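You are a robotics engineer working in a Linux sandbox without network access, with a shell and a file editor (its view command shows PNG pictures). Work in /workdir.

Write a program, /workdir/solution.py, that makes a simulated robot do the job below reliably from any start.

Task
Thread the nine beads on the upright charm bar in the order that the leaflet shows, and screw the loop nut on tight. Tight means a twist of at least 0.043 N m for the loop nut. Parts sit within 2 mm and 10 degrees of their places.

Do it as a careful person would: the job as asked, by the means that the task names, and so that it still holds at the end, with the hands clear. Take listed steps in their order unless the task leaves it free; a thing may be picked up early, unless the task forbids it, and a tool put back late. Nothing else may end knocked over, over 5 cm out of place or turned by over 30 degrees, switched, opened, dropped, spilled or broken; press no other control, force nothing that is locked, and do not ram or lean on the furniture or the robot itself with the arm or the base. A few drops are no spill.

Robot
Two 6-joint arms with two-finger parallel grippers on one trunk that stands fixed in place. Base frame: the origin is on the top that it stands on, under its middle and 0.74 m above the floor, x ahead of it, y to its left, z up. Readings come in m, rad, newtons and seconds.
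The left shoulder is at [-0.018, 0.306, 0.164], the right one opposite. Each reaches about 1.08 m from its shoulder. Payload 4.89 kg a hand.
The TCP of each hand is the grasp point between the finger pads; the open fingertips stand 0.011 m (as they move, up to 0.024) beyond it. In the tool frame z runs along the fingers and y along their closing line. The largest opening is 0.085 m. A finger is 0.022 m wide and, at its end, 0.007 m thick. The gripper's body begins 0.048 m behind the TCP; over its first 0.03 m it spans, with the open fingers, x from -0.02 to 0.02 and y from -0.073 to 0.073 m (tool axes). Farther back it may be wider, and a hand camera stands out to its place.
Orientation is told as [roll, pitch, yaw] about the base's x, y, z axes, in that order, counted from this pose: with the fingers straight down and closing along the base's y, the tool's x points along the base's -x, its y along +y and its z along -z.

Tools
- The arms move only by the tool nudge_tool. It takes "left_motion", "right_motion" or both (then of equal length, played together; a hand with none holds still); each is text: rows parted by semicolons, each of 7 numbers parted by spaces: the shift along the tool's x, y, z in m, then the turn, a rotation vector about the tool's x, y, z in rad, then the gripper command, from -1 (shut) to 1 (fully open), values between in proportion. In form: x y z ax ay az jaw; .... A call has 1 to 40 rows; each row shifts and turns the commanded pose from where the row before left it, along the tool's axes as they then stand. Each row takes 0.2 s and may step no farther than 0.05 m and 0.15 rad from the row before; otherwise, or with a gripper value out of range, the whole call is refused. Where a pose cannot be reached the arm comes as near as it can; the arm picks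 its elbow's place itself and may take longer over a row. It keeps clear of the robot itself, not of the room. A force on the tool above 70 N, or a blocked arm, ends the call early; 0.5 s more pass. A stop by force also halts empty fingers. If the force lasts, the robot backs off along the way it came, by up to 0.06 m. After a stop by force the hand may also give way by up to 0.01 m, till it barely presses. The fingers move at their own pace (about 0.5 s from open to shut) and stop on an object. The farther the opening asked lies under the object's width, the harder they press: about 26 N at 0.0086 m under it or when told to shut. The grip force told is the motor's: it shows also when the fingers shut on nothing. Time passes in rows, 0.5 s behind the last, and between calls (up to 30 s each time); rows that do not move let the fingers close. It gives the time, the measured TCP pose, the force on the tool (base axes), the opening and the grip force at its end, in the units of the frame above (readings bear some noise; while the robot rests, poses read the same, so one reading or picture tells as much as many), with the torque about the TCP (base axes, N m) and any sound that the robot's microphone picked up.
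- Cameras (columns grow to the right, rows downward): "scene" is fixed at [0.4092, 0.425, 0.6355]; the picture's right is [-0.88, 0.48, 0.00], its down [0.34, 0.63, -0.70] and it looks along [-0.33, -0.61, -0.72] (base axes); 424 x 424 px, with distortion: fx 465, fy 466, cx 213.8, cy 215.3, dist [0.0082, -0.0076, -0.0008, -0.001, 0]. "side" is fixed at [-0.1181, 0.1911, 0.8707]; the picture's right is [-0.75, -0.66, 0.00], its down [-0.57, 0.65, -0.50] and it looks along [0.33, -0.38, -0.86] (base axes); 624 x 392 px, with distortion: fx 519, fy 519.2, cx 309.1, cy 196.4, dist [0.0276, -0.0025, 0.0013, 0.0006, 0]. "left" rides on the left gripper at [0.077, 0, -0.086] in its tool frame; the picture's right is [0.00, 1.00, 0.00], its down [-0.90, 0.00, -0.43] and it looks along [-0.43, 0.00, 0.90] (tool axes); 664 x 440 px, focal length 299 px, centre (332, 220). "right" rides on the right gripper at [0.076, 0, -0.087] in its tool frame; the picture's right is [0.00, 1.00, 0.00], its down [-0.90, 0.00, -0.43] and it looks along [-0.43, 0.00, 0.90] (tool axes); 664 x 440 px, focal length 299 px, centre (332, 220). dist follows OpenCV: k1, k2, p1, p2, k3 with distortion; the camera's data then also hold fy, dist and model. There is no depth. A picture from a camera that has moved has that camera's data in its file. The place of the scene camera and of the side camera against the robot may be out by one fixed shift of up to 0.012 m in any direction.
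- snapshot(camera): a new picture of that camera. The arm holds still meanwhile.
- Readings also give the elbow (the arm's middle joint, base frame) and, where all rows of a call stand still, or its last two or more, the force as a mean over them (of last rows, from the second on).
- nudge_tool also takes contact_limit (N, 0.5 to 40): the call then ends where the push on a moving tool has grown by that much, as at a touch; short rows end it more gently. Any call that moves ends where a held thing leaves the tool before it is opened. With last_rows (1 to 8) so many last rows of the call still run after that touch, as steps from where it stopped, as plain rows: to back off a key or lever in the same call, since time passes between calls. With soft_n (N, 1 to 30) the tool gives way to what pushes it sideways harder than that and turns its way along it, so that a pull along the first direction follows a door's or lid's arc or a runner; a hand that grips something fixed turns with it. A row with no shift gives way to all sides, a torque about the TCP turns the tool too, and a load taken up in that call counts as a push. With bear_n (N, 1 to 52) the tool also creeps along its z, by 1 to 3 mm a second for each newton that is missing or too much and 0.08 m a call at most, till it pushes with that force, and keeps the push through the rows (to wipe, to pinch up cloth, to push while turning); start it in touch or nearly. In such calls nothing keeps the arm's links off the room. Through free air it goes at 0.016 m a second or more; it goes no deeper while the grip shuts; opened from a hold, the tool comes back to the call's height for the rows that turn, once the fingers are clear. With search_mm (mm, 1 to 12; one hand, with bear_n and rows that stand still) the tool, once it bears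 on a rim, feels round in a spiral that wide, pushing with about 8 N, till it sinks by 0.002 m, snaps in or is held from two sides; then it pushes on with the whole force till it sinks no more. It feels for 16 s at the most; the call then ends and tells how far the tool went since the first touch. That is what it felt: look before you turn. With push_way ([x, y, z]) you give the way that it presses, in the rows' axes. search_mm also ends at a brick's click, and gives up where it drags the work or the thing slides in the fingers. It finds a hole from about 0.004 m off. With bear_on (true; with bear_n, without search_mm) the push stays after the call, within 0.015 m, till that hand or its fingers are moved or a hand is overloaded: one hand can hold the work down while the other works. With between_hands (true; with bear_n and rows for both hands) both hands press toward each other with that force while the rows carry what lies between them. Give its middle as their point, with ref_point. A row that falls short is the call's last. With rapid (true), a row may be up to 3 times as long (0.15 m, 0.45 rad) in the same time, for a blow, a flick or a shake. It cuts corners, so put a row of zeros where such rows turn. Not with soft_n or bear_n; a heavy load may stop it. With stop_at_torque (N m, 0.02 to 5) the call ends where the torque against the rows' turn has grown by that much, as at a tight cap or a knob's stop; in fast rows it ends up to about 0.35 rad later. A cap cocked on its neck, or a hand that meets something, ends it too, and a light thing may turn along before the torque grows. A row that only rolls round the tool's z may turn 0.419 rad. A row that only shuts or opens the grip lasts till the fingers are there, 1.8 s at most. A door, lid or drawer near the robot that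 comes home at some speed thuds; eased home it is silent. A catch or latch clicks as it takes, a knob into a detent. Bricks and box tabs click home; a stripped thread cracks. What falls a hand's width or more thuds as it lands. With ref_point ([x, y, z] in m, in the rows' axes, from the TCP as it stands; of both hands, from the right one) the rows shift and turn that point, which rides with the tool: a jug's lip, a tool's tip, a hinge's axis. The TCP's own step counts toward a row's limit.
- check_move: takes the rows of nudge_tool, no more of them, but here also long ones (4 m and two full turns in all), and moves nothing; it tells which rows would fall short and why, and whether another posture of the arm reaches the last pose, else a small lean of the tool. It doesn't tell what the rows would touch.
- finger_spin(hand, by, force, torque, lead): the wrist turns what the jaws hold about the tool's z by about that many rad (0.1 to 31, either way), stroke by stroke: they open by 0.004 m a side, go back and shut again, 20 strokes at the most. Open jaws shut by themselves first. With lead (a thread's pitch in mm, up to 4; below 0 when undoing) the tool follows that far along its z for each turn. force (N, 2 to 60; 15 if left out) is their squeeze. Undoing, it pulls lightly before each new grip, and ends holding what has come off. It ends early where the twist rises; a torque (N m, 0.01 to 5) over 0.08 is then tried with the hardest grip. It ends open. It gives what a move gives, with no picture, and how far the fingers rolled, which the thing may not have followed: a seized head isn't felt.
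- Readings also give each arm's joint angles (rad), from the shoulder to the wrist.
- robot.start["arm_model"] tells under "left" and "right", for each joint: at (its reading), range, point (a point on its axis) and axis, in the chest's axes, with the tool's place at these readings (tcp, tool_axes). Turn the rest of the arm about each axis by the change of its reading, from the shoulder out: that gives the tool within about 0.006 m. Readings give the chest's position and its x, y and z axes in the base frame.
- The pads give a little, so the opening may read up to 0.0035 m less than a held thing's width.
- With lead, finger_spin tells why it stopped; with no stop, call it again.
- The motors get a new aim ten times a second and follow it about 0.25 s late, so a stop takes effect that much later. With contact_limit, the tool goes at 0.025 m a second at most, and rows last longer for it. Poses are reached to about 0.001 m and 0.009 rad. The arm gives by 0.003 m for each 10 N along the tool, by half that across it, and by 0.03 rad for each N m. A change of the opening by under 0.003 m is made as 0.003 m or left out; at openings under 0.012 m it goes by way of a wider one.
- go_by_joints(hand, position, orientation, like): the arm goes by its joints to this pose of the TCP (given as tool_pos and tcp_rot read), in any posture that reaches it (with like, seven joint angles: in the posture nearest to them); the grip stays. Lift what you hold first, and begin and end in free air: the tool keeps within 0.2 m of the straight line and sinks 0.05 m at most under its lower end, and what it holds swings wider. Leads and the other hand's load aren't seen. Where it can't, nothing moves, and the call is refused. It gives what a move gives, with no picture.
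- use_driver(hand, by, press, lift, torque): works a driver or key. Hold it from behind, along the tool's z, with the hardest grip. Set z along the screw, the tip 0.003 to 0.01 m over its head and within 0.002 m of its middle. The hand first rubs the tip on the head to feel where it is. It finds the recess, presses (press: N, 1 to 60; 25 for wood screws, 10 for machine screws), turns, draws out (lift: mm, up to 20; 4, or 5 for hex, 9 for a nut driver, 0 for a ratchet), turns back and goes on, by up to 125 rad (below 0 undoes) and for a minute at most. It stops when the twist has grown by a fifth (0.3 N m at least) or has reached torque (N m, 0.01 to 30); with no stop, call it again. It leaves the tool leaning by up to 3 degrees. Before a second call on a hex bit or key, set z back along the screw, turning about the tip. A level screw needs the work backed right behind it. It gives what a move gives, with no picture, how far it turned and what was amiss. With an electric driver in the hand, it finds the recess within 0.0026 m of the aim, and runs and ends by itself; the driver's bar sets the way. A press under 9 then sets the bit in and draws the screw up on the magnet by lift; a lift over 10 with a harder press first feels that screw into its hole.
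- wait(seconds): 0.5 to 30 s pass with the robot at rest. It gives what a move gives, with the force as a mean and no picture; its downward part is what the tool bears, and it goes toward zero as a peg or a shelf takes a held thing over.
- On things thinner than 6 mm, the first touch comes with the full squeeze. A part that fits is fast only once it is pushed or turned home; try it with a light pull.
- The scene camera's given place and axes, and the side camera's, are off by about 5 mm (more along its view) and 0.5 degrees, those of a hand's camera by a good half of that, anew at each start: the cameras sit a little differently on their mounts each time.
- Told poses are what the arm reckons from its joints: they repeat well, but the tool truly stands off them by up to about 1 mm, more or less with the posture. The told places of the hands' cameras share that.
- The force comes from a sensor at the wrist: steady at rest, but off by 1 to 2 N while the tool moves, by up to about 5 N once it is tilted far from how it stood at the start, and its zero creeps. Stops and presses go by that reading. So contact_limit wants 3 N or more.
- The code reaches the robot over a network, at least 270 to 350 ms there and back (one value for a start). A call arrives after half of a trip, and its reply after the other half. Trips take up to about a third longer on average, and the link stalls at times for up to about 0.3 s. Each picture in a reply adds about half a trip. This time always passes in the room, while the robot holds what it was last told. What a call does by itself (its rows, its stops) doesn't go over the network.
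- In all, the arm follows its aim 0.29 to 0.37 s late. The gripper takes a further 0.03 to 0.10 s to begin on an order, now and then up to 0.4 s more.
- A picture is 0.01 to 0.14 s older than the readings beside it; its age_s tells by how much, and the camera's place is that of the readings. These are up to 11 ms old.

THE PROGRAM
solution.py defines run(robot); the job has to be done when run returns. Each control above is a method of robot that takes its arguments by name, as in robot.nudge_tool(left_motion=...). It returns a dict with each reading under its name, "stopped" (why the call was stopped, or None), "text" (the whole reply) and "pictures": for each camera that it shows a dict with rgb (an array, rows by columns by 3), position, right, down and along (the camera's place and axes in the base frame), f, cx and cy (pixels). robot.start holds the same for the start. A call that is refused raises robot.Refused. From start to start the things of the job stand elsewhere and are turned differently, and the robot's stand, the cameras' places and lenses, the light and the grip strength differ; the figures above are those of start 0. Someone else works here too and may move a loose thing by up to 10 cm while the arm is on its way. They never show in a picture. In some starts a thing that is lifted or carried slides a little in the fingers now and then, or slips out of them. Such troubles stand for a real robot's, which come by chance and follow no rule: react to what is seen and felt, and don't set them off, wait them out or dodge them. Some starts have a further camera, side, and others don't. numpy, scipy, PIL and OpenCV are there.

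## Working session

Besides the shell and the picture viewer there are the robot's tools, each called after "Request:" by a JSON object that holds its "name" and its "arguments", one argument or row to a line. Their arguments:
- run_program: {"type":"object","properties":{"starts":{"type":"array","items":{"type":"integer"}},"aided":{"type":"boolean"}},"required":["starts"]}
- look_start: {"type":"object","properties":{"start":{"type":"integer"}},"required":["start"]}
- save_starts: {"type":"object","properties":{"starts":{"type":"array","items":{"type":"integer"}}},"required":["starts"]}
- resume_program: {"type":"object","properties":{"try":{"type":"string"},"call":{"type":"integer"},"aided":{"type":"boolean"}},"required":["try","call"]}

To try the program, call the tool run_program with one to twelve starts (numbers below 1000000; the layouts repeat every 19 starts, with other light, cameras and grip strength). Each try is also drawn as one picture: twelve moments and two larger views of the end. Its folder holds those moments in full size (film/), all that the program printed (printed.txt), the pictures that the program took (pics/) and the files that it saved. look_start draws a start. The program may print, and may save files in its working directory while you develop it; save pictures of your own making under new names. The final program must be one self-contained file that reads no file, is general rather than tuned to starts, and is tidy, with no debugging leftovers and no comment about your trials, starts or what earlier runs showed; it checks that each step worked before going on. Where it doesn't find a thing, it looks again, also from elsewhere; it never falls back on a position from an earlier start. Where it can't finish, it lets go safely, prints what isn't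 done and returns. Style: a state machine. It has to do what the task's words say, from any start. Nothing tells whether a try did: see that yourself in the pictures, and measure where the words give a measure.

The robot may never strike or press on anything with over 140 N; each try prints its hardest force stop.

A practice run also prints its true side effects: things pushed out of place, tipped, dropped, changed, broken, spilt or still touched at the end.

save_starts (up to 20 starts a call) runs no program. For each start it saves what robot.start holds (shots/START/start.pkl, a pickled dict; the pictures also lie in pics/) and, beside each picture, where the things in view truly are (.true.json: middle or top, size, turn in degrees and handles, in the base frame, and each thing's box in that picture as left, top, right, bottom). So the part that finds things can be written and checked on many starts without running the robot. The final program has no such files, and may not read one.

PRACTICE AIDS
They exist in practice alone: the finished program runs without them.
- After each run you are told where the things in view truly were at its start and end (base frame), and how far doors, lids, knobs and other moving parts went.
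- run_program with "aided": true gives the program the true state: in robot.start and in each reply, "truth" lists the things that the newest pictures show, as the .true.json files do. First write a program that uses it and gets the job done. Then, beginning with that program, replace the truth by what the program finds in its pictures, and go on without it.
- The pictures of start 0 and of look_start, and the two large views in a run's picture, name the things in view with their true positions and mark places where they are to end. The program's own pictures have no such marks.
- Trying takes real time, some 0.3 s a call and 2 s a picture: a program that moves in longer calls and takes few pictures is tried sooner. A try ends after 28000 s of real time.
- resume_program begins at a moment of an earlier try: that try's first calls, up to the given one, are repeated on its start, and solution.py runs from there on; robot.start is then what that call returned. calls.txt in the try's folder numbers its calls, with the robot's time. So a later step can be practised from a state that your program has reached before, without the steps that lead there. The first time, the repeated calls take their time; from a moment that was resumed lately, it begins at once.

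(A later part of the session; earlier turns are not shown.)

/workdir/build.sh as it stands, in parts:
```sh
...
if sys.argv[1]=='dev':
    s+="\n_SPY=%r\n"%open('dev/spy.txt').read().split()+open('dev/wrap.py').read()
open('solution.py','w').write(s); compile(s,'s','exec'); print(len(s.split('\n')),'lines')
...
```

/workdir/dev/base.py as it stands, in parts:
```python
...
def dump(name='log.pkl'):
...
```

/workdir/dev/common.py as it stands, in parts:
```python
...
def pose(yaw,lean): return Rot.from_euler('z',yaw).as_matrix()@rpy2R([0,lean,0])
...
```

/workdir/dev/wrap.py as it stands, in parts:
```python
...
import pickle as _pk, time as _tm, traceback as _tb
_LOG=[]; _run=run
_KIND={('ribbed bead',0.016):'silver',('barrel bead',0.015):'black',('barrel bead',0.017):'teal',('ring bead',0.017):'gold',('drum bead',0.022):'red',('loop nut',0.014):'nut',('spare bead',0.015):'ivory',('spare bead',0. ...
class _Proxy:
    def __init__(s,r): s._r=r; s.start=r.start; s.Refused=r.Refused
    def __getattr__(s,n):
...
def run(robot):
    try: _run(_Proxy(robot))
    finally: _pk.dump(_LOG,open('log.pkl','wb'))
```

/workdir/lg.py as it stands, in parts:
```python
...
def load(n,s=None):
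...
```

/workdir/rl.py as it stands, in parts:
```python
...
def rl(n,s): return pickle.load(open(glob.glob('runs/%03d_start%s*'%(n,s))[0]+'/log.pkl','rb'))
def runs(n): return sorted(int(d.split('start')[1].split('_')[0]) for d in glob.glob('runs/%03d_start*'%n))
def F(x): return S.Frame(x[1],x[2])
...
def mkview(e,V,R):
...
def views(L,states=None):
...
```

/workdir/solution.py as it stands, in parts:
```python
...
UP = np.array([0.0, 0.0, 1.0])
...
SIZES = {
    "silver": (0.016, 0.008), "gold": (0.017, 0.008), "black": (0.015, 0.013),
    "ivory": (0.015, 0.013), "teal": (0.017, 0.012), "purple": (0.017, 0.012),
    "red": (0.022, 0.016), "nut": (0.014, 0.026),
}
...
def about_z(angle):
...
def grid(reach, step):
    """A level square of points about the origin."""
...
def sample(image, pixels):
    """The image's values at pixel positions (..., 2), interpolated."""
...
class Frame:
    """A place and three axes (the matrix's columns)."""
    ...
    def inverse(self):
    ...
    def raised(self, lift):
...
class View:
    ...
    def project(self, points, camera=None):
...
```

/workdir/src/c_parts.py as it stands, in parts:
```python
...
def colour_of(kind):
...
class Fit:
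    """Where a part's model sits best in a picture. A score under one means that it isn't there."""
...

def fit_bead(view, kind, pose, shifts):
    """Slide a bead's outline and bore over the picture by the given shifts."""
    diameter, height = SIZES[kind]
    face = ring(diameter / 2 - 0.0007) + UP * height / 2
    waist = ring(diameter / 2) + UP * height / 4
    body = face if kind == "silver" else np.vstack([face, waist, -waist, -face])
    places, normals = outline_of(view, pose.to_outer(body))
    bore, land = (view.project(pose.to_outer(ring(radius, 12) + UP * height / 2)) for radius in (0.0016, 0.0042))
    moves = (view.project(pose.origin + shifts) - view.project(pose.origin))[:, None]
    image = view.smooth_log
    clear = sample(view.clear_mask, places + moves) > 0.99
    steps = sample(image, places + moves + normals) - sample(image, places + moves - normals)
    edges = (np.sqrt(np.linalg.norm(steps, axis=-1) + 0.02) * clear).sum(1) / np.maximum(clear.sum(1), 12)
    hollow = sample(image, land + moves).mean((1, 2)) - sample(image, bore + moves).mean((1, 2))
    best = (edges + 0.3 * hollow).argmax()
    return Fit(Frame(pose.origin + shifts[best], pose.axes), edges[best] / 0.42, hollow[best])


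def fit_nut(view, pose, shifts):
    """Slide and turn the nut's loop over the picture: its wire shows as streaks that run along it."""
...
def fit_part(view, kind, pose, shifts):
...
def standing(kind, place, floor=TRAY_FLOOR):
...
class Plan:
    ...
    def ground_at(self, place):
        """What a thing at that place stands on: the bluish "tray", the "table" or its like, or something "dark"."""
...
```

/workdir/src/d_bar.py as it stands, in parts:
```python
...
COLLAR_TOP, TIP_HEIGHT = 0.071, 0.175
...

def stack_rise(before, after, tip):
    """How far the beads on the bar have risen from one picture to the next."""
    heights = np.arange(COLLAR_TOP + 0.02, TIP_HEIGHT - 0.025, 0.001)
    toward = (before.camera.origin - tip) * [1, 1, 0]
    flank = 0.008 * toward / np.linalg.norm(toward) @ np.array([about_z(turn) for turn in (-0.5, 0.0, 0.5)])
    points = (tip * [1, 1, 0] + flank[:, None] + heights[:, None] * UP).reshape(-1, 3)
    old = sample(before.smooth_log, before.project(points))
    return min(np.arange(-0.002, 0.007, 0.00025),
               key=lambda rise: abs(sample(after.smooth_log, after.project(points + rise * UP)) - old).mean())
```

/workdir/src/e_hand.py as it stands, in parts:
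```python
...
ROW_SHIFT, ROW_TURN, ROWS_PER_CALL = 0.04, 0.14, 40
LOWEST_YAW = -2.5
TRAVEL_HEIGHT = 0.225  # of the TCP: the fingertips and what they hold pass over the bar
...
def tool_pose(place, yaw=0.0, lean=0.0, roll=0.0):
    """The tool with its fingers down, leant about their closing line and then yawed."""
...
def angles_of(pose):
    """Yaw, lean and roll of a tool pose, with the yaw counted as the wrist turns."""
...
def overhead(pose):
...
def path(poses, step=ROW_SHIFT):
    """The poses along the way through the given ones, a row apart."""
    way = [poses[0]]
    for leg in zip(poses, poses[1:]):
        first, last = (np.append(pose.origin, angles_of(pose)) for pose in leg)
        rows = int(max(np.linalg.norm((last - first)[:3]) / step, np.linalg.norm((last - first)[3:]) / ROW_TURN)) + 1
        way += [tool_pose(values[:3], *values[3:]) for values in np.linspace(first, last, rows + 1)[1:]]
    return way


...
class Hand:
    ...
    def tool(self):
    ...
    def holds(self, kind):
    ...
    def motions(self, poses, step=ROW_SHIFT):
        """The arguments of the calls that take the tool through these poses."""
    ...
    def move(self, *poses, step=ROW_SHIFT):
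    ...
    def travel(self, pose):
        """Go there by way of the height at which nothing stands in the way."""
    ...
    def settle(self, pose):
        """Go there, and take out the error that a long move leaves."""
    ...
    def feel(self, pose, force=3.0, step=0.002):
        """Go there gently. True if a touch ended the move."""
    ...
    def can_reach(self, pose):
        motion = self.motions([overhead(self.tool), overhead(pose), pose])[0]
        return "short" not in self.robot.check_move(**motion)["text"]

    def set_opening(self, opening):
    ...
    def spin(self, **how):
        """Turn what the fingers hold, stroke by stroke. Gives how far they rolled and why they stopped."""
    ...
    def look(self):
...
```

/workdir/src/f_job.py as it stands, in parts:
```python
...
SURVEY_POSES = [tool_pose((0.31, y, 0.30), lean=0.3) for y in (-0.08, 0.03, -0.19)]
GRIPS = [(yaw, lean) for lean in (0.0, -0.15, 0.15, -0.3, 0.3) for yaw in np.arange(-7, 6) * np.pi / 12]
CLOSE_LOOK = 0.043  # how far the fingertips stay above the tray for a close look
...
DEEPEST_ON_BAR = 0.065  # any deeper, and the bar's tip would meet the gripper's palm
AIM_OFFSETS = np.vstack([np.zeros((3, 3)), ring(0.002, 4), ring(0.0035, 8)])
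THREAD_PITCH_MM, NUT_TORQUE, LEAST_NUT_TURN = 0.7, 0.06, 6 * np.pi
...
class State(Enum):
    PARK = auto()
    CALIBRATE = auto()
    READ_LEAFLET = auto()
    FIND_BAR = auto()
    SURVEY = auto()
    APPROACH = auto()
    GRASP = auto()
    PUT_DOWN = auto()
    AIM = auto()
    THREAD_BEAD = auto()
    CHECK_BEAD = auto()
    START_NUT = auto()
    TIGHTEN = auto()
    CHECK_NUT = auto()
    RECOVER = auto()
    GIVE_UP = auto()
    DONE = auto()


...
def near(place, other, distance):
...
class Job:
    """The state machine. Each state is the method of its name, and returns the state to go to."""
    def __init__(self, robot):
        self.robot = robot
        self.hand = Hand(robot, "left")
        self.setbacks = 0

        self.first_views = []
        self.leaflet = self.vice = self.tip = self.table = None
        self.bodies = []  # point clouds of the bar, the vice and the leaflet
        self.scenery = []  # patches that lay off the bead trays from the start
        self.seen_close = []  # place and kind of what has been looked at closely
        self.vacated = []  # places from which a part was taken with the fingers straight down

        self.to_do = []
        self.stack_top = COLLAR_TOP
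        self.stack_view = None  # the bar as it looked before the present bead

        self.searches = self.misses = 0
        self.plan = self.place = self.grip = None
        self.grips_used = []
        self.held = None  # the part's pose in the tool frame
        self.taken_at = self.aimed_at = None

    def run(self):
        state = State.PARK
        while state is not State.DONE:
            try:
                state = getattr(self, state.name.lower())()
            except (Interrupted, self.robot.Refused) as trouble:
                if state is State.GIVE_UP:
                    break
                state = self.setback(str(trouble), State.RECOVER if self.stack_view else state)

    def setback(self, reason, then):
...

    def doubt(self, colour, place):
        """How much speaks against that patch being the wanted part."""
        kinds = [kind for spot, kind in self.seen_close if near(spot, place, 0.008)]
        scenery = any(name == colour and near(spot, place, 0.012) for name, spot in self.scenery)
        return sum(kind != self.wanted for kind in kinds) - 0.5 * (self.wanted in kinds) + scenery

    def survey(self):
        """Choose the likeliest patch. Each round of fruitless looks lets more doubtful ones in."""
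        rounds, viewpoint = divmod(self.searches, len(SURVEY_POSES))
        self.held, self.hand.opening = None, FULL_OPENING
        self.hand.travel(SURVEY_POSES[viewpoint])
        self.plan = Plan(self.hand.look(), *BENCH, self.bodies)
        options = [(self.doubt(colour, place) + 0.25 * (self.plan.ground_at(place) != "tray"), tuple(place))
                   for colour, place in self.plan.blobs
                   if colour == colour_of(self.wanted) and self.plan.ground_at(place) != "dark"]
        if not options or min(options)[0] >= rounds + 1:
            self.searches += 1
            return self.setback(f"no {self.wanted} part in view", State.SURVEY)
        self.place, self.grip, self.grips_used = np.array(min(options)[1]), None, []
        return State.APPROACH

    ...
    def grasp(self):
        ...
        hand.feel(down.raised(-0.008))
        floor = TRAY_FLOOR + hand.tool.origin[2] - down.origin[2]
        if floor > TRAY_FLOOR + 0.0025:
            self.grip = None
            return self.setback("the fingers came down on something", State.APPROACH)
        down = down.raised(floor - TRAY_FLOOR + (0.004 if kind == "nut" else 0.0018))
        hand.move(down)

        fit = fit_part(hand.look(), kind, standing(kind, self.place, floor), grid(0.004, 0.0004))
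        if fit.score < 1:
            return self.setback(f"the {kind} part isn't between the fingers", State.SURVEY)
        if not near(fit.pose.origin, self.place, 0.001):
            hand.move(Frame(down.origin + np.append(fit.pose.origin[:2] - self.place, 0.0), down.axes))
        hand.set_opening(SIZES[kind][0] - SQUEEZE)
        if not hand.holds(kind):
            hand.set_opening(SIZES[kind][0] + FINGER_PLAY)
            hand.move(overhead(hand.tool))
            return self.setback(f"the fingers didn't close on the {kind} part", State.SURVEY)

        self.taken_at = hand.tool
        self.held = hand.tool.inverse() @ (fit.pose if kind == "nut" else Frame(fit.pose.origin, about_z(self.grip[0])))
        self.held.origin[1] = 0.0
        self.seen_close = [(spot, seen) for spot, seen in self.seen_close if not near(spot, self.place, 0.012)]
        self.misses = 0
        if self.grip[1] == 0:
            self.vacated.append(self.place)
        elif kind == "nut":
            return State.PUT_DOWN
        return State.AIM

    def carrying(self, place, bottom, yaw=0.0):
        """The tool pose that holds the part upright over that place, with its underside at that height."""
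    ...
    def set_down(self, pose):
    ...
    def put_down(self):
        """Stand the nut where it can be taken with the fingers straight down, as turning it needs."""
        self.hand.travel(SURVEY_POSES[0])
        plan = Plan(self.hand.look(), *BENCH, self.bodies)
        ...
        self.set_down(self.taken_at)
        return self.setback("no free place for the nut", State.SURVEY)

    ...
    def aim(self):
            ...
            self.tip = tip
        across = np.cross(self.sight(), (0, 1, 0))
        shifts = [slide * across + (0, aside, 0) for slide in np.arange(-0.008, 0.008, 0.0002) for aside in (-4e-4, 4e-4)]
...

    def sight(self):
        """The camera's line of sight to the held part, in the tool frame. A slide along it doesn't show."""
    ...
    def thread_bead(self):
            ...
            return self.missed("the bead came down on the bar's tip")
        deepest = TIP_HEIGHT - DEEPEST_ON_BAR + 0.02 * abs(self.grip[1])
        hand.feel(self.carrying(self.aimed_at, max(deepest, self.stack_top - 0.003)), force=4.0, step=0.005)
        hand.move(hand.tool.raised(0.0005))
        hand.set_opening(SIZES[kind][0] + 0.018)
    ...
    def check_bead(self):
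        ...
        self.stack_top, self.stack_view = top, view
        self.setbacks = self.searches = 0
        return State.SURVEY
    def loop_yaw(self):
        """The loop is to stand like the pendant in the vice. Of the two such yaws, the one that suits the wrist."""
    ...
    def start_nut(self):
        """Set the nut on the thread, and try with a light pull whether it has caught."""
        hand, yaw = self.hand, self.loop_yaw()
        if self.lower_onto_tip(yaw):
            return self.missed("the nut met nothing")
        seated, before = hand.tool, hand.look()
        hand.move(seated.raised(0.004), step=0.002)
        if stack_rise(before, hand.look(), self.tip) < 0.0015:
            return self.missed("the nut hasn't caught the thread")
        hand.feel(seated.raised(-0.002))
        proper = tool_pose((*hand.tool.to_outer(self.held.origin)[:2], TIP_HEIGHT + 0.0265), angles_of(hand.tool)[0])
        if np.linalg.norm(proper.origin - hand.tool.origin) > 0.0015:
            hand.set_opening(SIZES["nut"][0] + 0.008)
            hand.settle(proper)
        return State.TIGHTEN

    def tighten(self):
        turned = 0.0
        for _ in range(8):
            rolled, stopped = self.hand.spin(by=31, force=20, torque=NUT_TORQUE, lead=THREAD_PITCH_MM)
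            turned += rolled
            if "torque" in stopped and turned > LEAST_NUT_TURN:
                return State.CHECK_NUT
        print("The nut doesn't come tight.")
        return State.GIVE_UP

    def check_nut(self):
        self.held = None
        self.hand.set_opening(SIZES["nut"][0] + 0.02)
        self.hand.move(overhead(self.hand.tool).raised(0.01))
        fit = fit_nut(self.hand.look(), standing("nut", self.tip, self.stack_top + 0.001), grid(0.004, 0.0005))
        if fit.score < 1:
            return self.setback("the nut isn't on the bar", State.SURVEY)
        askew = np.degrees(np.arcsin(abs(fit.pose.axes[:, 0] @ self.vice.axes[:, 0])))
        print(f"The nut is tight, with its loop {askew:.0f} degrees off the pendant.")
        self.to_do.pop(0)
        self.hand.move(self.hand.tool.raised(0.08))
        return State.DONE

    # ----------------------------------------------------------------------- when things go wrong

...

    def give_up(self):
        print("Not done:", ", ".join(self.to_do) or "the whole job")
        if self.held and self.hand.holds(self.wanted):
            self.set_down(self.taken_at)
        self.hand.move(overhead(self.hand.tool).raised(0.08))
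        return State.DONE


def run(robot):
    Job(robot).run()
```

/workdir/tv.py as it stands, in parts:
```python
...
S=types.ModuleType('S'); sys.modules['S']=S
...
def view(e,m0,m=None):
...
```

```bash
cd /workdir && python3 - <<'E'
p='src/c_parts.py'; s=open(p).read()
s=s.replace('''def fit_bead(view, kind, pose, shifts):
    """Slide a bead's outline and bore over the picture by the given shifts."""
''','''def bead_cues(view, kind, pose, shifts):
    """For each shift of a bead's model: how strong its outline is in the picture, and how dark its bore."""
''')
s=s.replace('''    best = (edges + 0.3 * hollow).argmax()
    return Fit(Frame(pose.origin + shifts[best], pose.axes), edges[best] / 0.42, hollow[best])
''','''    return edges, hollow


def fit_bead(view, kind, pose, shifts):
    edges, hollow = bead_cues(view, kind, pose, shifts)
    best = (edges + 0.3 * hollow).argmax()
    return Fit(Frame(pose.origin + shifts[best], pose.axes), edges[best] / 0.42, hollow[best])


def bead_pattern(view, kind, middles):
    """The normalised shading of a bead's middle strip, for each place where its middle may be."""
    diameter, height = SIZES[kind]
    across = np.cross(middles[0] - view.camera.origin, view.tool.axes[:, 1])
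    axes = [across / np.linalg.norm(across) * (0.34 * diameter + 0.25 * height), view.tool.axes[:, 1] * diameter / 2]
    strip = np.array([(u, v) for u in np.linspace(-1, 1, 41) for v in np.linspace(-0.6, 0.6, 15) if u * u + v * v < 1])
    shade = sample(view.smooth_log, view.project(middles[:, None] + strip @ axes)).mean(-1)
    return (shade - shade.mean(1, keepdims=True)) / (shade.std(1, keepdims=True) + 1e-6)


def fit_held_bead(view, kind, pose, shifts, pattern):
    """Like fit_bead, but going by how the bead looked when it was taken: in the fingers its outline is faint."""
    edges, _ = bead_cues(view, kind, pose, shifts)
    best = (edges + 0.5 * (bead_pattern(view, kind, pose.origin + shifts) * pattern).mean(1)).argmax()
    return Fit(Frame(pose.origin + shifts[best], pose.axes), edges[best] / 0.42)
''')
open(p,'w').write(s)

p='src/d_bar.py'; s=open(p).read()
s=s[:s.index("def stack_rise")]+'''def stack_follows(before, after, tip):
    """Whether the top beads have gone along with the hand from one picture to the next, rather than stayed."""
    toward = (before.camera.origin - tip) * [1, 1, 0]
    flank = 0.008 * toward / np.linalg.norm(toward) @ np.array([about_z(turn) for turn in (-0.5, 0.0, 0.5)])
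    points = (tip + flank[:, None] - np.linspace(0.012, 0.05, 40)[:, None] * UP).reshape(-1, 3)
    old = sample(before.smooth_log, before.project(points))
    along, stayed = (abs(sample(after.smooth_log, view.project(points)) - old).mean() for view in (before, after))
    return along < stayed
'''
open(p,'w').write(s)

p='src/e_hand.py'; s=open(p).read()
s=s.replace("LOWEST_YAW = -2.5","LOWEST_YAW = -4.0")
s=s.replace('''        rows = int(max(np.linalg.norm((last - first)[:3]) / step, np.linalg.norm((last - first)[3:]) / ROW_TURN)) + 1
''','''        shift, turn = np.linalg.norm((last - first).reshape(2, 3), axis=1)
        rows = int(max(shift / step, turn / ROW_TURN / max(step / ROW_SHIFT, 1))) + 1
''')
s=s.replace("motion = self.motions([overhead(self.tool), overhead(pose), pose])[0]","motion = self.motions([overhead(self.tool), overhead(pose), pose], 2 * ROW_SHIFT)[0]")
open(p,'w').write(s)

p='src/f_job.py'; s=open(p).read()
s=s.replace("np.arange(-7, 6) * np.pi / 12","np.arange(-12, 7) * np.pi / 12")
s=s.replace("AIM_OFFSETS = np.vstack([np.zeros((3, 3))","AIM_OFFSETS = np.vstack([np.zeros((2, 3))")
s=s.replace("    CHECK_NUT = auto()\n","    WITHDRAW = auto()\n")
s=s.replace('''        options = [(self.doubt(colour, place) + 0.25 * (self.plan.ground_at(place) != "tray"), tuple(place))
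                   for colour, place in self.plan.blobs
                   if colour == colour_of(self.wanted) and self.plan.ground_at(place) != "dark"]
        if not options or min(options)[0] >= rounds + 1:
            self.searches += 1
            return self.setback(f"no {self.wanted} part in view", State.SURVEY)
        self.place, self.grip, self.grips_used = np.array(min(options)[1]), None, []
''','''        places = [place for colour, place in self.plan.blobs
                  if colour == colour_of(self.wanted) and self.doubt(place) < rounds + 1]
        if not places:
            self.searches += 1
            return self.setback(f"no {self.wanted} part in view", State.SURVEY)
        self.place, self.grip, self.grips_used = min(places, key=self.doubt), None, []
''')
s=s.replace('''    def doubt(self, colour, place):
        """How much speaks against that patch being the wanted part."""
        kinds = [kind for spot, kind in self.seen_close if near(spot, place, 0.008)]
        scenery = any(name == colour and near(spot, place, 0.012) for name, spot in self.scenery)
        return sum(kind != self.wanted for kind in kinds) - 0.5 * (self.wanted in kinds) + scenery
''','''    def doubt(self, place):
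        """How much speaks against the patch at that place being the wanted part."""
        kinds = [kind for spot, kind in self.seen_close if near(spot, place, 0.01)]
        scenery = any(colour == colour_of(self.wanted) and near(spot, place, 0.012) for colour, spot in self.scenery)
        ground = {"tray": 0.0, "table": 0.25, "dark": np.inf}[self.plan.ground_at(place)]
        return sum(kind != self.wanted for kind in kinds) - 0.5 * (self.wanted in kinds) + scenery + ground
''')
s=s.replace('''        fit = fit_part(hand.look(), kind, standing(kind, self.place, floor), grid(0.004, 0.0004))
''','''        view = hand.look()
        fit = fit_part(view, kind, standing(kind, self.place, floor), grid(0.004, 0.0004))
''')
s=s.replace('''        self.taken_at = hand.tool
''','''        self.taken_at, self.pattern = hand.tool, bead_pattern(view, kind, fit.pose.origin[None])
''')
s=s.replace("        self.misses = 0\n        if self.grip[1] == 0:\n            self.vacated.append(self.place)","        if self.grip[1] == 0:\n            self.vacated.insert(0, self.place)")
s=s.replace("self.taken_at = self.aimed_at = None","self.taken_at = self.pattern = None")
s=s.replace('''"""Stand the nut where it can be taken with the fingers straight down, as turning it needs."""''','''"""Stand the part on a free spot of a tray, to take it afresh with the fingers straight down."""''')
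s=s.replace('''return self.setback("no free place for the nut", State.SURVEY)''','''return self.setback("no better place to stand it", State.SURVEY)''')
a=s.index("        across = np.cross(self.sight()"); b=s.index("        deepest = TIP_HEIGHT")
s=s[:a]+'''        expected, closing = view.tool @ self.held, view.tool.axes[:, 1]
        across = np.cross(expected.origin - view.camera.origin, closing)
        shifts = np.outer(np.arange(-0.008, 0.008, 0.0002), across / np.linalg.norm(across))
        if self.wanted == "nut":
            fit = fit_nut(view, expected, shifts)
        else:
            fit = fit_held_bead(view, self.wanted, expected, shifts, self.pattern)
        slide = np.linalg.norm(fit.pose.origin - expected.origin)
        if slide > 0.0025:
            return self.setback(f"the {self.wanted} part has slid in the fingers", State.PUT_DOWN)
        self.held = view.tool.inverse() @ Frame((fit.pose if slide > 0.001 else expected).origin, fit.pose.axes)
        return State.START_NUT if self.wanted == "nut" else State.THREAD_BEAD

    def over_tip(self, depth, yaw=0.0):
        """The tool pose that holds the part that far down the bar. Repeated misses move the aim round the tip."""
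        return self.carrying(self.tip + AIM_OFFSETS[self.misses % len(AIM_OFFSETS)], TIP_HEIGHT - depth, yaw)

    def lower_onto_tip(self, yaw=0.0):
        """Bring the part down gently, and tell how far under the tip it got."""
        self.hand.settle(self.over_tip(-0.015, yaw))
        self.hand.feel(self.over_tip(0.011, yaw))
        return self.over_tip(0.0, yaw).origin[2] - self.hand.tool.origin[2]

    def missed(self, reason):
        self.misses += 1
        return self.setback(reason, State.PUT_DOWN if self.hand.holds(self.wanted) else State.RECOVER)

    def thread_bead(self):
        hand, kind = self.hand, self.wanted
        if self.lower_onto_tip() < 0.009:
            return self.missed("the bead didn't go over the bar's tip")
'''+s[b:]
s=s.replace('''        deepest = TIP_HEIGHT - DEEPEST_ON_BAR + 0.02 * abs(self.grip[1])
        hand.feel(self.carrying(self.aimed_at, max(deepest, self.stack_top - 0.003)), force=4.0, step=0.005)
''','''        depth = min(DEEPEST_ON_BAR - 0.02 * abs(self.grip[1]), TIP_HEIGHT - self.stack_top + 0.003)
        hand.feel(self.over_tip(depth), force=4.0, step=0.005)
''')
s=s.replace("self.setbacks = self.searches = 0","self.setbacks = self.searches = self.misses = 0")
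a=s.index("        hand, yaw = self.hand, self.loop_yaw()"); b=s.index("    # ----------------------------------------------------------------------- when things go wrong")
s=s[:a]+'''        hand, yaw = self.hand, self.loop_yaw()
        depth = self.lower_onto_tip(yaw)
        if depth > 0.009:
            return self.missed("the nut met nothing")
        seated, before = hand.tool, hand.look()
        hand.move(seated.raised(0.005), step=0.002)
        if not stack_follows(before, hand.look(), self.tip):
            return self.missed("the nut hasn't caught the thread")
        hand.feel(seated.raised(-0.002))
        if abs(depth) > 0.002 or abs(self.held.origin[0]) > 0.0012:
            hand.set_opening(SIZES["nut"][0] + 0.008)
            hand.settle(tool_pose((*self.tip[:2], TIP_HEIGHT + 0.027), angles_of(hand.tool)[0]))
        return State.TIGHTEN

    def tighten(self):
        """Turn the nut until, some whole turns on, it resists with the torque."""
        self.held, turned = None, 0.0
        for _ in range(8):
            rolled, stopped = self.hand.spin(by=31, force=20, torque=NUT_TORQUE, lead=THREAD_PITCH_MM)
            turned += rolled
            if self.hand.width < SIZES["nut"][0]:
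                return self.setback("the nut has come off the bar", State.RECOVER)
            if "torque" in stopped and turned > LEAST_NUT_TURN:
                print("The nut is tight.")
                self.to_do.pop(0)
                break
        return State.WITHDRAW

    def withdraw(self):
        """Let go, rise clear of the work and tell what is left."""
        self.hand.set_opening(max(self.hand.width, SIZES["nut"][0] + 0.02))
        self.hand.move(overhead(self.hand.tool).raised(0.08))
        return State.DONE

'''+s[b:]
a=s.index("    def give_up(self):"); b=s.index("def run(robot):")
s=s[:a]+'''    def give_up(self):
        if self.held and self.hand.holds(self.wanted):
            self.set_down(self.taken_at)
        return State.WITHDRAW


'''+s[b:]
s=s.replace('''        """Let go, rise clear of the work and tell what is left."""
''','''        """Let go and rise clear of the work."""
''')
s=s.replace('''                if state is State.GIVE_UP:
                    break
                state = self.setback(str(trouble), State.RECOVER if self.stack_view else state)
''','''                if state in (State.GIVE_UP, State.WITHDRAW):
                    break
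                state = self.setback(str(trouble), State.RECOVER if self.stack_view else state)
        print("Not done: " + ", ".join(self.to_do) if self.to_do else "Done.")
''')
s=s.replace('self.to_do = []','self.to_do = ["the beads", "nut"]')
open(p,'w').write(s)

s=open('dev/wrap.py').read()
if 'def print' not in s: s=s.replace("_LOG=[]; _run=run\n","_LOG=[]; _run=run\n_pr=print; _OUT=[]\ndef print(*a): _OUT.append(' '.join(map(str,a)))\n").replace("    finally: _pk.dump(_LOG,open('log.pkl','wb'))","    finally: _pk.dump(_LOG,open('log.pkl','wb')); _pr(_OUT[-1:],sum(o.startswith('Setback') for o in _OUT),'setbacks')")
open('dev/wrap.py','w').write(s)
E
echo "calibrate_mount find_leaflet read_order find_vice find_tip identify fit_bead fit_nut fit_held_bead stack_change stack_follows" > dev/spy.txt
cat > a10.py <<'E'
from rl import *
np.set_printoptions(precision=1)
for n in (11,12):
  for s in runs(n):
    L=rl(n,s); vs=[(i,V,v,T) for i,st,V,v,T in views(L,('start_nut',))]
    for (i,V,a,Ta),(j,_,b,Tb) in zip(vs[::2],vs[1::2]):
        tip=V['tip']; toward = (a.camera.origin - tip) * [1, 1, 0]
        flank = 0.008 * toward / np.linalg.norm(toward) @ np.array([S.about_z(turn) for turn in (-0.5, 0.0, 0.5)])
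        pts = (tip + flank[:, None] - np.linspace(0.012, 0.05, 40)[:, None] * S.UP).reshape(-1, 3)
        old=S.sample(a.smooth_log,a.project(pts)); print(s,[round(float(abs(S.sample(b.smooth_log,v.project(pts))-old).mean()),3) for v in(a,b)],S.stack_follows(a,b,tip),end='; ')
print()
D=pickle.load(open('inhand.pkl','rb')); out={}
for d in D:
    k=d['k']; V=d['aim'][1]; v=mkview(*d['aim']); a=mkview(*d['at']); held=F(V['held'])
    if d['s']==194 and abs(held.origin[0])>0.003: continue
    ex=v.tool@held; ac=np.cross(ex.origin-v.camera.origin,v.tool.axes[:,1]); ac/=np.linalg.norm(ac); sh=np.outer(np.arange(-0.008,0.008,0.0002),ac)
    p=S.fit_part(a,k,S.standing(k,V['place']),S.grid(0.002,0.0004)).pose.origin
    f=S.fit_nut(v,ex,sh) if k=='nut' else S.fit_held_bead(v,k,ex,sh,S.bead_pattern(a,k,p[None]))
    out.setdefault(k,[]).append((f.pose.origin-d['t']['centre'])@ac*1000)
for k in out: print(k,np.array(out[k]))
E
python3 a10.py
cat > dev/x1.py <<'E'
def _exp(self):
    self.to_do=['nut']; self.hand.travel(SURVEY_POSES[0]); self.hand.look()
    T=[e for e in _LOG if e[0]=='call' and 'truth' in e[3]][-1][3]['truth']
    t=[t for t in T if t['name']=='loop nut'][0]; self.hand.opening=0.03
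    self.hand.travel(tool_pose([*t['centre'][:2],0.07])); self.hand.look()
    T=[e for e in _LOG if e[0]=='call' and 'truth' in e[3]][-1][3]['truth']
    t=[t for t in T if t['name']=='loop nut'][0]; y0=np.radians(t['yaw'])
    for d in (0,8,-8,16,-16,45,90,82,98):
        self.hand.move(tool_pose([*t['centre'][:2],0.056],y0+np.radians(d))); self.hand.look()
    self.hand.travel(tool_pose([*t['centre'][:2],0.25]))
    return State.DONE
Job.survey=_exp
E
./build.sh dev; cat dev/x1.py >> solution.py
```

```text
200 [0.102, 0.249] True; 190 [0.086, 0.344] True; 192 [0.025, 0.255] True; 195 [0.028, 0.327] True; 198 [0.117, 0.307] True; 202 [0.04, 0.259] True; 205 [0.042, 0.172] True; 207 [0.13, 0.189] True; 207 [0.027, 0.24] True; 
silver [-1.4 -0.6 -0.2 -0.4 -0.5 -0.2 -0.8 -0.  -1.  -0.5 -0.6 -0.3 -0.7 -0.6 -0.9 -0.1 -0.6 -0.5 -0.7]
black [-1.3 -0.6  0.4  0.4 -1.   0.1 -0.3 -0.1  0.  -0.1  0.   0.  -0.1 -0.4 -0.6 -0.3 -0.6 -0.2]
gold [-0.8 -0.6 -0.1 -0.1 -0.4  0.1  0.2  0.4 -0.1  0.3 -0.   0.2 -0.4 -1.  -0.5 -0.1 -0.1 -0.2]
teal [-0.3 -0.2 -0.4 -0.4 -0.5 -0.9 -0.2 -0.4 -0.7 -0.8 -0.4  0.1 -1.7  0.1  0.4  0.7 -0.1 -0.3]
red [-1.  -0.5 -0.2 -0.5 -0.2 -0.7 -0.4 -0.4 -1.2]
nut [ 0.1  0.4  0.2 -0.1  0.2 -0.1  0.2 -0.4 -0.6]
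1111 lines
```

Request:
{"name": "run_program", "arguments": {
  "starts": [213,214,217,219,226],
  "aided": true
}}

```text
start 213: the program ran to its end; ended at 63 s after 39 calls; force stops 0; side effects: none; picture: runs/013_start213/film.png
truly, at the start (base frame, m): ribbed bead middle [0.223, 0.077, 0.008], turned -94.0 degrees; barrel bead middle [0.219, -0.253, 0.011], turned -83.0 degrees; ring bead middle [0.269, 0.025, 0.008], turned -94.0 degrees; barrel bead middle [0.263, -0.199, 0.01], turned -83.0 degrees; drum bead middle [0.173, 0.08, 0.012], turned -94.0 degrees; barrel bead middle [0.17, 0.033, 0.01], turned -94.0 degrees; ring bead middle [0.269, -0.247, 0.008], turned -83.0 degrees; barrel bead middle [0.313, -0.193, 0.011], turned -83.0 degrees; ribbed bead middle [0.318, -0.241, 0.008], turned -83.0 degrees; loop nut middle [0.213, -0.205, 0.017], turned -58.0 degrees; charm leaflet middle [0.529, -0.152, 0.133], turned -103.0 degrees; collar leaflet middle [0.509, 0.395, 0.133], turned -90.0 degrees; square stone middle [0.325, 0.185, 0.01], turned -117.0 degrees; spare stone middle [0.328, 0.236, 0.01], turned -70.0 degrees; spare bead middle [0.273, 0.073, 0.011], turned -94.0 degrees; bead tray middle [0.266, -0.223, 0.005], turned -83.0 degrees
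truly, at the end (base frame, m): ribbed bead middle [0.223, 0.077, 0.008], turned -94.0 degrees; barrel bead middle [0.237, -0.228, 0.011], turned -83.0 degrees; ring bead middle [0.269, 0.025, 0.008], turned -94.0 degrees; barrel bead middle [0.263, -0.199, 0.01], turned -83.0 degrees; drum bead middle [0.173, 0.08, 0.012], turned -94.0 degrees; barrel bead middle [0.17, 0.033, 0.01], turned -94.0 degrees; ring bead middle [0.269, -0.247, 0.008], turned -83.0 degrees; barrel bead middle [0.313, -0.193, 0.011], turned -83.0 degrees; ribbed bead middle [0.318, -0.241, 0.008], turned -83.0 degrees; loop nut middle [0.213, -0.205, 0.017], turned -58.0 degrees; charm bar middle [0.26, -0.092, 0.094], turned -90.0 degrees; bead tray middle [0.266, -0.223, 0.005], turned -83.0 degrees; spare bead middle [0.22, 0.029, 0.01], turned -94.0 degrees; charm leaflet middle [0.529, -0.152, 0.133], turned -103.0 degrees; bead tray middle [0.221, 0.053, 0.005], turned -94.0 degrees; spare bead middle [0.273, 0.073, 0.011], turned -94.0 degrees
['Not done: nut'] 0 setbacks

start 214: the program ran to its end; ended at 68 s after 39 calls; force stops 0; side effects: none; picture: runs/013_start214/film.png
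truly, at the start (base frame, m): ribbed bead middle [0.25, 0.117, 0.008], turned -97.0 degrees; barrel bead middle [0.237, -0.242, 0.011], turned -82.0 degrees; ring bead middle [0.294, 0.064, 0.008], turned -97.0 degrees; barrel bead middle [0.279, -0.187, 0.01], turned -82.0 degrees; drum bead middle [0.2, 0.123, 0.012], turned -97.0 degrees; barrel bead middle [0.195, 0.075, 0.01], turned -97.0 degrees; ring bead middle [0.286, -0.234, 0.008], turned -82.0 degrees; barrel bead middle [0.329, -0.18, 0.011], turned -82.0 degrees; ribbed bead middle [0.336, -0.227, 0.008], turned -82.0 degrees; loop nut middle [0.23, -0.194, 0.017], turned -57.0 degrees; charm leaflet middle [0.508, -0.018, 0.133], turned -95.0 degrees; square stone middle [0.325, 0.235, 0.01], turned -117.0 degrees; spare bead middle [0.3, 0.111, 0.011], turned -97.0 degrees; collar leaflet middle [0.509, 0.445, 0.133], turned -90.0 degrees; spare stone middle [0.328, 0.286, 0.01], turned -70.0 degrees; drop stone middle [0.276, 0.236, 0.01], turned -66.0 degrees
truly, at the end (base frame, m): ribbed bead middle [0.25, 0.117, 0.008], turned -97.0 degrees; barrel bead middle [0.237, -0.242, 0.011], turned -82.0 degrees; ring bead middle [0.294, 0.064, 0.008], turned -97.0 degrees; barrel bead middle [0.279, -0.187, 0.01], turned -82.0 degrees; drum bead middle [0.2, 0.123, 0.012], turned -97.0 degrees; barrel bead middle [0.195, 0.075, 0.01], turned -97.0 degrees; ring bead middle [0.286, -0.234, 0.008], turned -82.0 degrees; barrel bead middle [0.329, -0.18, 0.011], turned -82.0 degrees; ribbed bead middle [0.336, -0.227, 0.008], turned -82.0 degrees; loop nut middle [0.23, -0.194, 0.017], turned -57.0 degrees; charm bar middle [0.26, -0.042, 0.094], turned -90.0 degrees; bead tray middle [0.283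, -0.211, 0.005], turned -82.0 degrees; spare bead middle [0.244, 0.07, 0.01], turned -97.0 degrees; charm leaflet middle [0.508, -0.018, 0.133], turned -95.0 degrees; bead tray middle [0.247, 0.093, 0.005], turned -97.0 degrees; spare bead middle [0.3, 0.111, 0.011], turned -97.0 degrees
['Not done: nut'] 0 setbacks

start 217: the program ran to its end; ended at 64 s after 39 calls; force stops 0; side effects: none; picture: runs/013_start217/film.png
truly, at the start (base frame, m): ribbed bead middle [0.279, 0.067, 0.008], turned -71.0 degrees; barrel bead middle [0.168, -0.262, 0.011], turned -81.0 degrees; ring bead middle [0.342, 0.038, 0.008], turned -71.0 degrees; barrel bead middle [0.209, -0.206, 0.01], turned -81.0 degrees; drum bead middle [0.231, 0.051, 0.012], turned -71.0 degrees; barrel bead middle [0.247, 0.005, 0.01], turned -71.0 degrees; ring bead middle [0.217, -0.254, 0.008], turned -81.0 degrees; barrel bead middle [0.259, -0.198, 0.011], turned -81.0 degrees; ribbed bead middle [0.266, -0.246, 0.008], turned -81.0 degrees; loop nut middle [0.16, -0.214, 0.017], turned -56.0 degrees; charm leaflet middle [0.566, -0.065, 0.133], turned -84.0 degrees; charm bar middle [0.31, -0.092, 0.094], turned -90.0 degrees; square stone middle [0.375, 0.185, 0.01], turned -117.0 degrees; spare bead middle [0.326, 0.083, 0.011], turned -71.0 degrees; bead tray middle [0.213, -0.23, 0.005], turned -81.0 degrees; spare stone middle [0.378, 0.236, 0.01], turned -70.0 degrees
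truly, at the end (base frame, m): ribbed bead middle [0.279, 0.067, 0.008], turned -71.0 degrees; barrel bead middle [0.168, -0.262, 0.011], turned -81.0 degrees; ring bead middle [0.342, 0.038, 0.008], turned -71.0 degrees; barrel bead middle [0.209, -0.206, 0.01], turned -81.0 degrees; drum bead middle [0.231, 0.051, 0.012], turned -71.0 degrees; barrel bead middle [0.247, 0.005, 0.01], turned -71.0 degrees; ring bead middle [0.217, -0.254, 0.008], turned -81.0 degrees; barrel bead middle [0.259, -0.198, 0.011], turned -81.0 degrees; ribbed bead middle [0.266, -0.246, 0.008], turned -81.0 degrees; loop nut middle [0.16, -0.214, 0.017], turned -56.0 degrees; bead tray middle [0.213, -0.23, 0.005], turned -81.0 degrees; charm bar middle [0.31, -0.092, 0.094], turned -90.0 degrees; spare bead middle [0.294, 0.022, 0.01], turned -71.0 degrees; bead tray middle [0.287, 0.044, 0.005], turned -71.0 degrees; spare bead middle [0.326, 0.083, 0.011], turned -71.0 degrees
['Not done: nut'] 0 setbacks

start 219: the program ran to its end; ended at 65 s after 39 calls; force stops 0; side effects: none; picture: runs/013_start219/film.png
truly, at the start (base frame, m): ribbed bead middle [0.332, 0.075, 0.008], turned -82.0 degrees; barrel bead middle [0.224, -0.296, 0.011], turned -87.0 degrees; ring bead middle [0.388, 0.035, 0.008], turned -82.0 degrees; barrel bead middle [0.271, -0.245, 0.01], turned -87.0 degrees; drum bead middle [0.282, 0.068, 0.012], turned -82.0 degrees; barrel bead middle [0.289, 0.021, 0.01], turned -82.0 degrees; ring bead middle [0.274, -0.293, 0.008], turned -87.0 degrees; barrel bead middle [0.321, -0.242, 0.011], turned -87.0 degrees; ribbed bead middle [0.324, -0.29, 0.008], turned -87.0 degrees; loop nut middle [0.221, -0.248, 0.017], turned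 -62.0 degrees; spare bead middle [0.381, 0.083, 0.011], turned -82.0 degrees; square stone middle [0.375, 0.185, 0.01], turned -117.0 degrees; spare bead middle [0.338, 0.028, 0.01], turned -82.0 degrees; charm leaflet middle [0.567, -0.135, 0.133], turned -85.0 degrees; spare stone middle [0.378, 0.236, 0.01], turned -70.0 degrees; bead tray middle [0.335, 0.052, 0.005], turned -82.0 degrees
truly, at the end (base frame, m): ribbed bead middle [0.332, 0.075, 0.008], turned -82.0 degrees; barrel bead middle [0.224, -0.296, 0.011], turned -87.0 degrees; ring bead middle [0.388, 0.035, 0.008], turned -82.0 degrees; barrel bead middle [0.271, -0.245, 0.01], turned -87.0 degrees; drum bead middle [0.282, 0.068, 0.012], turned -82.0 degrees; barrel bead middle [0.289, 0.021, 0.01], turned -82.0 degrees; ring bead middle [0.274, -0.293, 0.008], turned -87.0 degrees; barrel bead middle [0.321, -0.242, 0.011], turned -87.0 degrees; ribbed bead middle [0.324, -0.29, 0.008], turned -87.0 degrees; loop nut middle [0.221, -0.248, 0.017], turned -62.0 degrees; bead tray middle [0.272, -0.269, 0.005], turned -87.0 degrees; charm bar middle [0.31, -0.092, 0.094], turned -90.0 degrees; spare bead middle [0.338, 0.028, 0.01], turned -82.0 degrees; charm leaflet middle [0.567, -0.135, 0.133], turned -85.0 degrees; bead tray middle [0.335, 0.052, 0.005], turned -82.0 degrees; spare bead middle [0.381, 0.083, 0.011], turned -82.0 degrees
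['Not done: nut'] 0 setbacks

start 226: the program ran to its end; ended at 63 s after 39 calls; force stops 0; side effects: none; picture: runs/013_start226/film.png
truly, at the start (base frame, m): ribbed bead middle [0.231, 0.115, 0.008], turned -73.0 degrees; barrel bead middle [0.206, -0.242, 0.011], turned -68.0 degrees; ring bead middle [0.293, 0.084, 0.008], turned -73.0 degrees; barrel bead middle [0.234, -0.178, 0.01], turned -68.0 degrees; drum bead middle [0.183, 0.1, 0.012], turned -73.0 degrees; barrel bead middle [0.197, 0.055, 0.01], turned -73.0 degrees; ring bead middle [0.252, -0.223, 0.008], turned -68.0 degrees; barrel bead middle [0.28, -0.159, 0.011], turned -68.0 degrees; ribbed bead middle [0.298, -0.204, 0.008], turned -68.0 degrees; loop nut middle [0.187, -0.197, 0.017], turned -43.0 degrees; charm leaflet middle [0.521, -0.108, 0.133], turned -98.0 degrees; charm bar middle [0.26, -0.042, 0.094], turned -90.0 degrees; spare bead middle [0.278, 0.13, 0.011], turned -73.0 degrees; square stone middle [0.325, 0.235, 0.01], turned -117.0 degrees; spare bead middle [0.245, 0.07, 0.01], turned -73.0 degrees; spare stone middle [0.328, 0.286, 0.01], turned -70.0 degrees
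truly, at the end (base frame, m): ribbed bead middle [0.231, 0.115, 0.008], turned -73.0 degrees; barrel bead middle [0.206, -0.242, 0.011], turned -68.0 degrees; ring bead middle [0.293, 0.084, 0.008], turned -73.0 degrees; barrel bead middle [0.234, -0.178, 0.01], turned -68.0 degrees; drum bead middle [0.183, 0.1, 0.012], turned -73.0 degrees; barrel bead middle [0.197, 0.055, 0.01], turned -73.0 degrees; ring bead middle [0.252, -0.223, 0.008], turned -68.0 degrees; barrel bead middle [0.28, -0.159, 0.011], turned -68.0 degrees; ribbed bead middle [0.298, -0.204, 0.008], turned -68.0 degrees; loop nut middle [0.187, -0.197, 0.017], turned -43.0 degrees; bead tray middle [0.243, -0.201, 0.005], turned -68.0 degrees; charm bar middle [0.26, -0.042, 0.094], turned -90.0 degrees; spare bead middle [0.245, 0.07, 0.01], turned -73.0 degrees; charm leaflet middle [0.521, -0.108, 0.133], turned -98.0 degrees; bead tray middle [0.238, 0.092, 0.005], turned -73.0 degrees; spare bead middle [0.278, 0.13, 0.011], turned -73.0 degrees
['Not done: nut'] 0 setbacks
```

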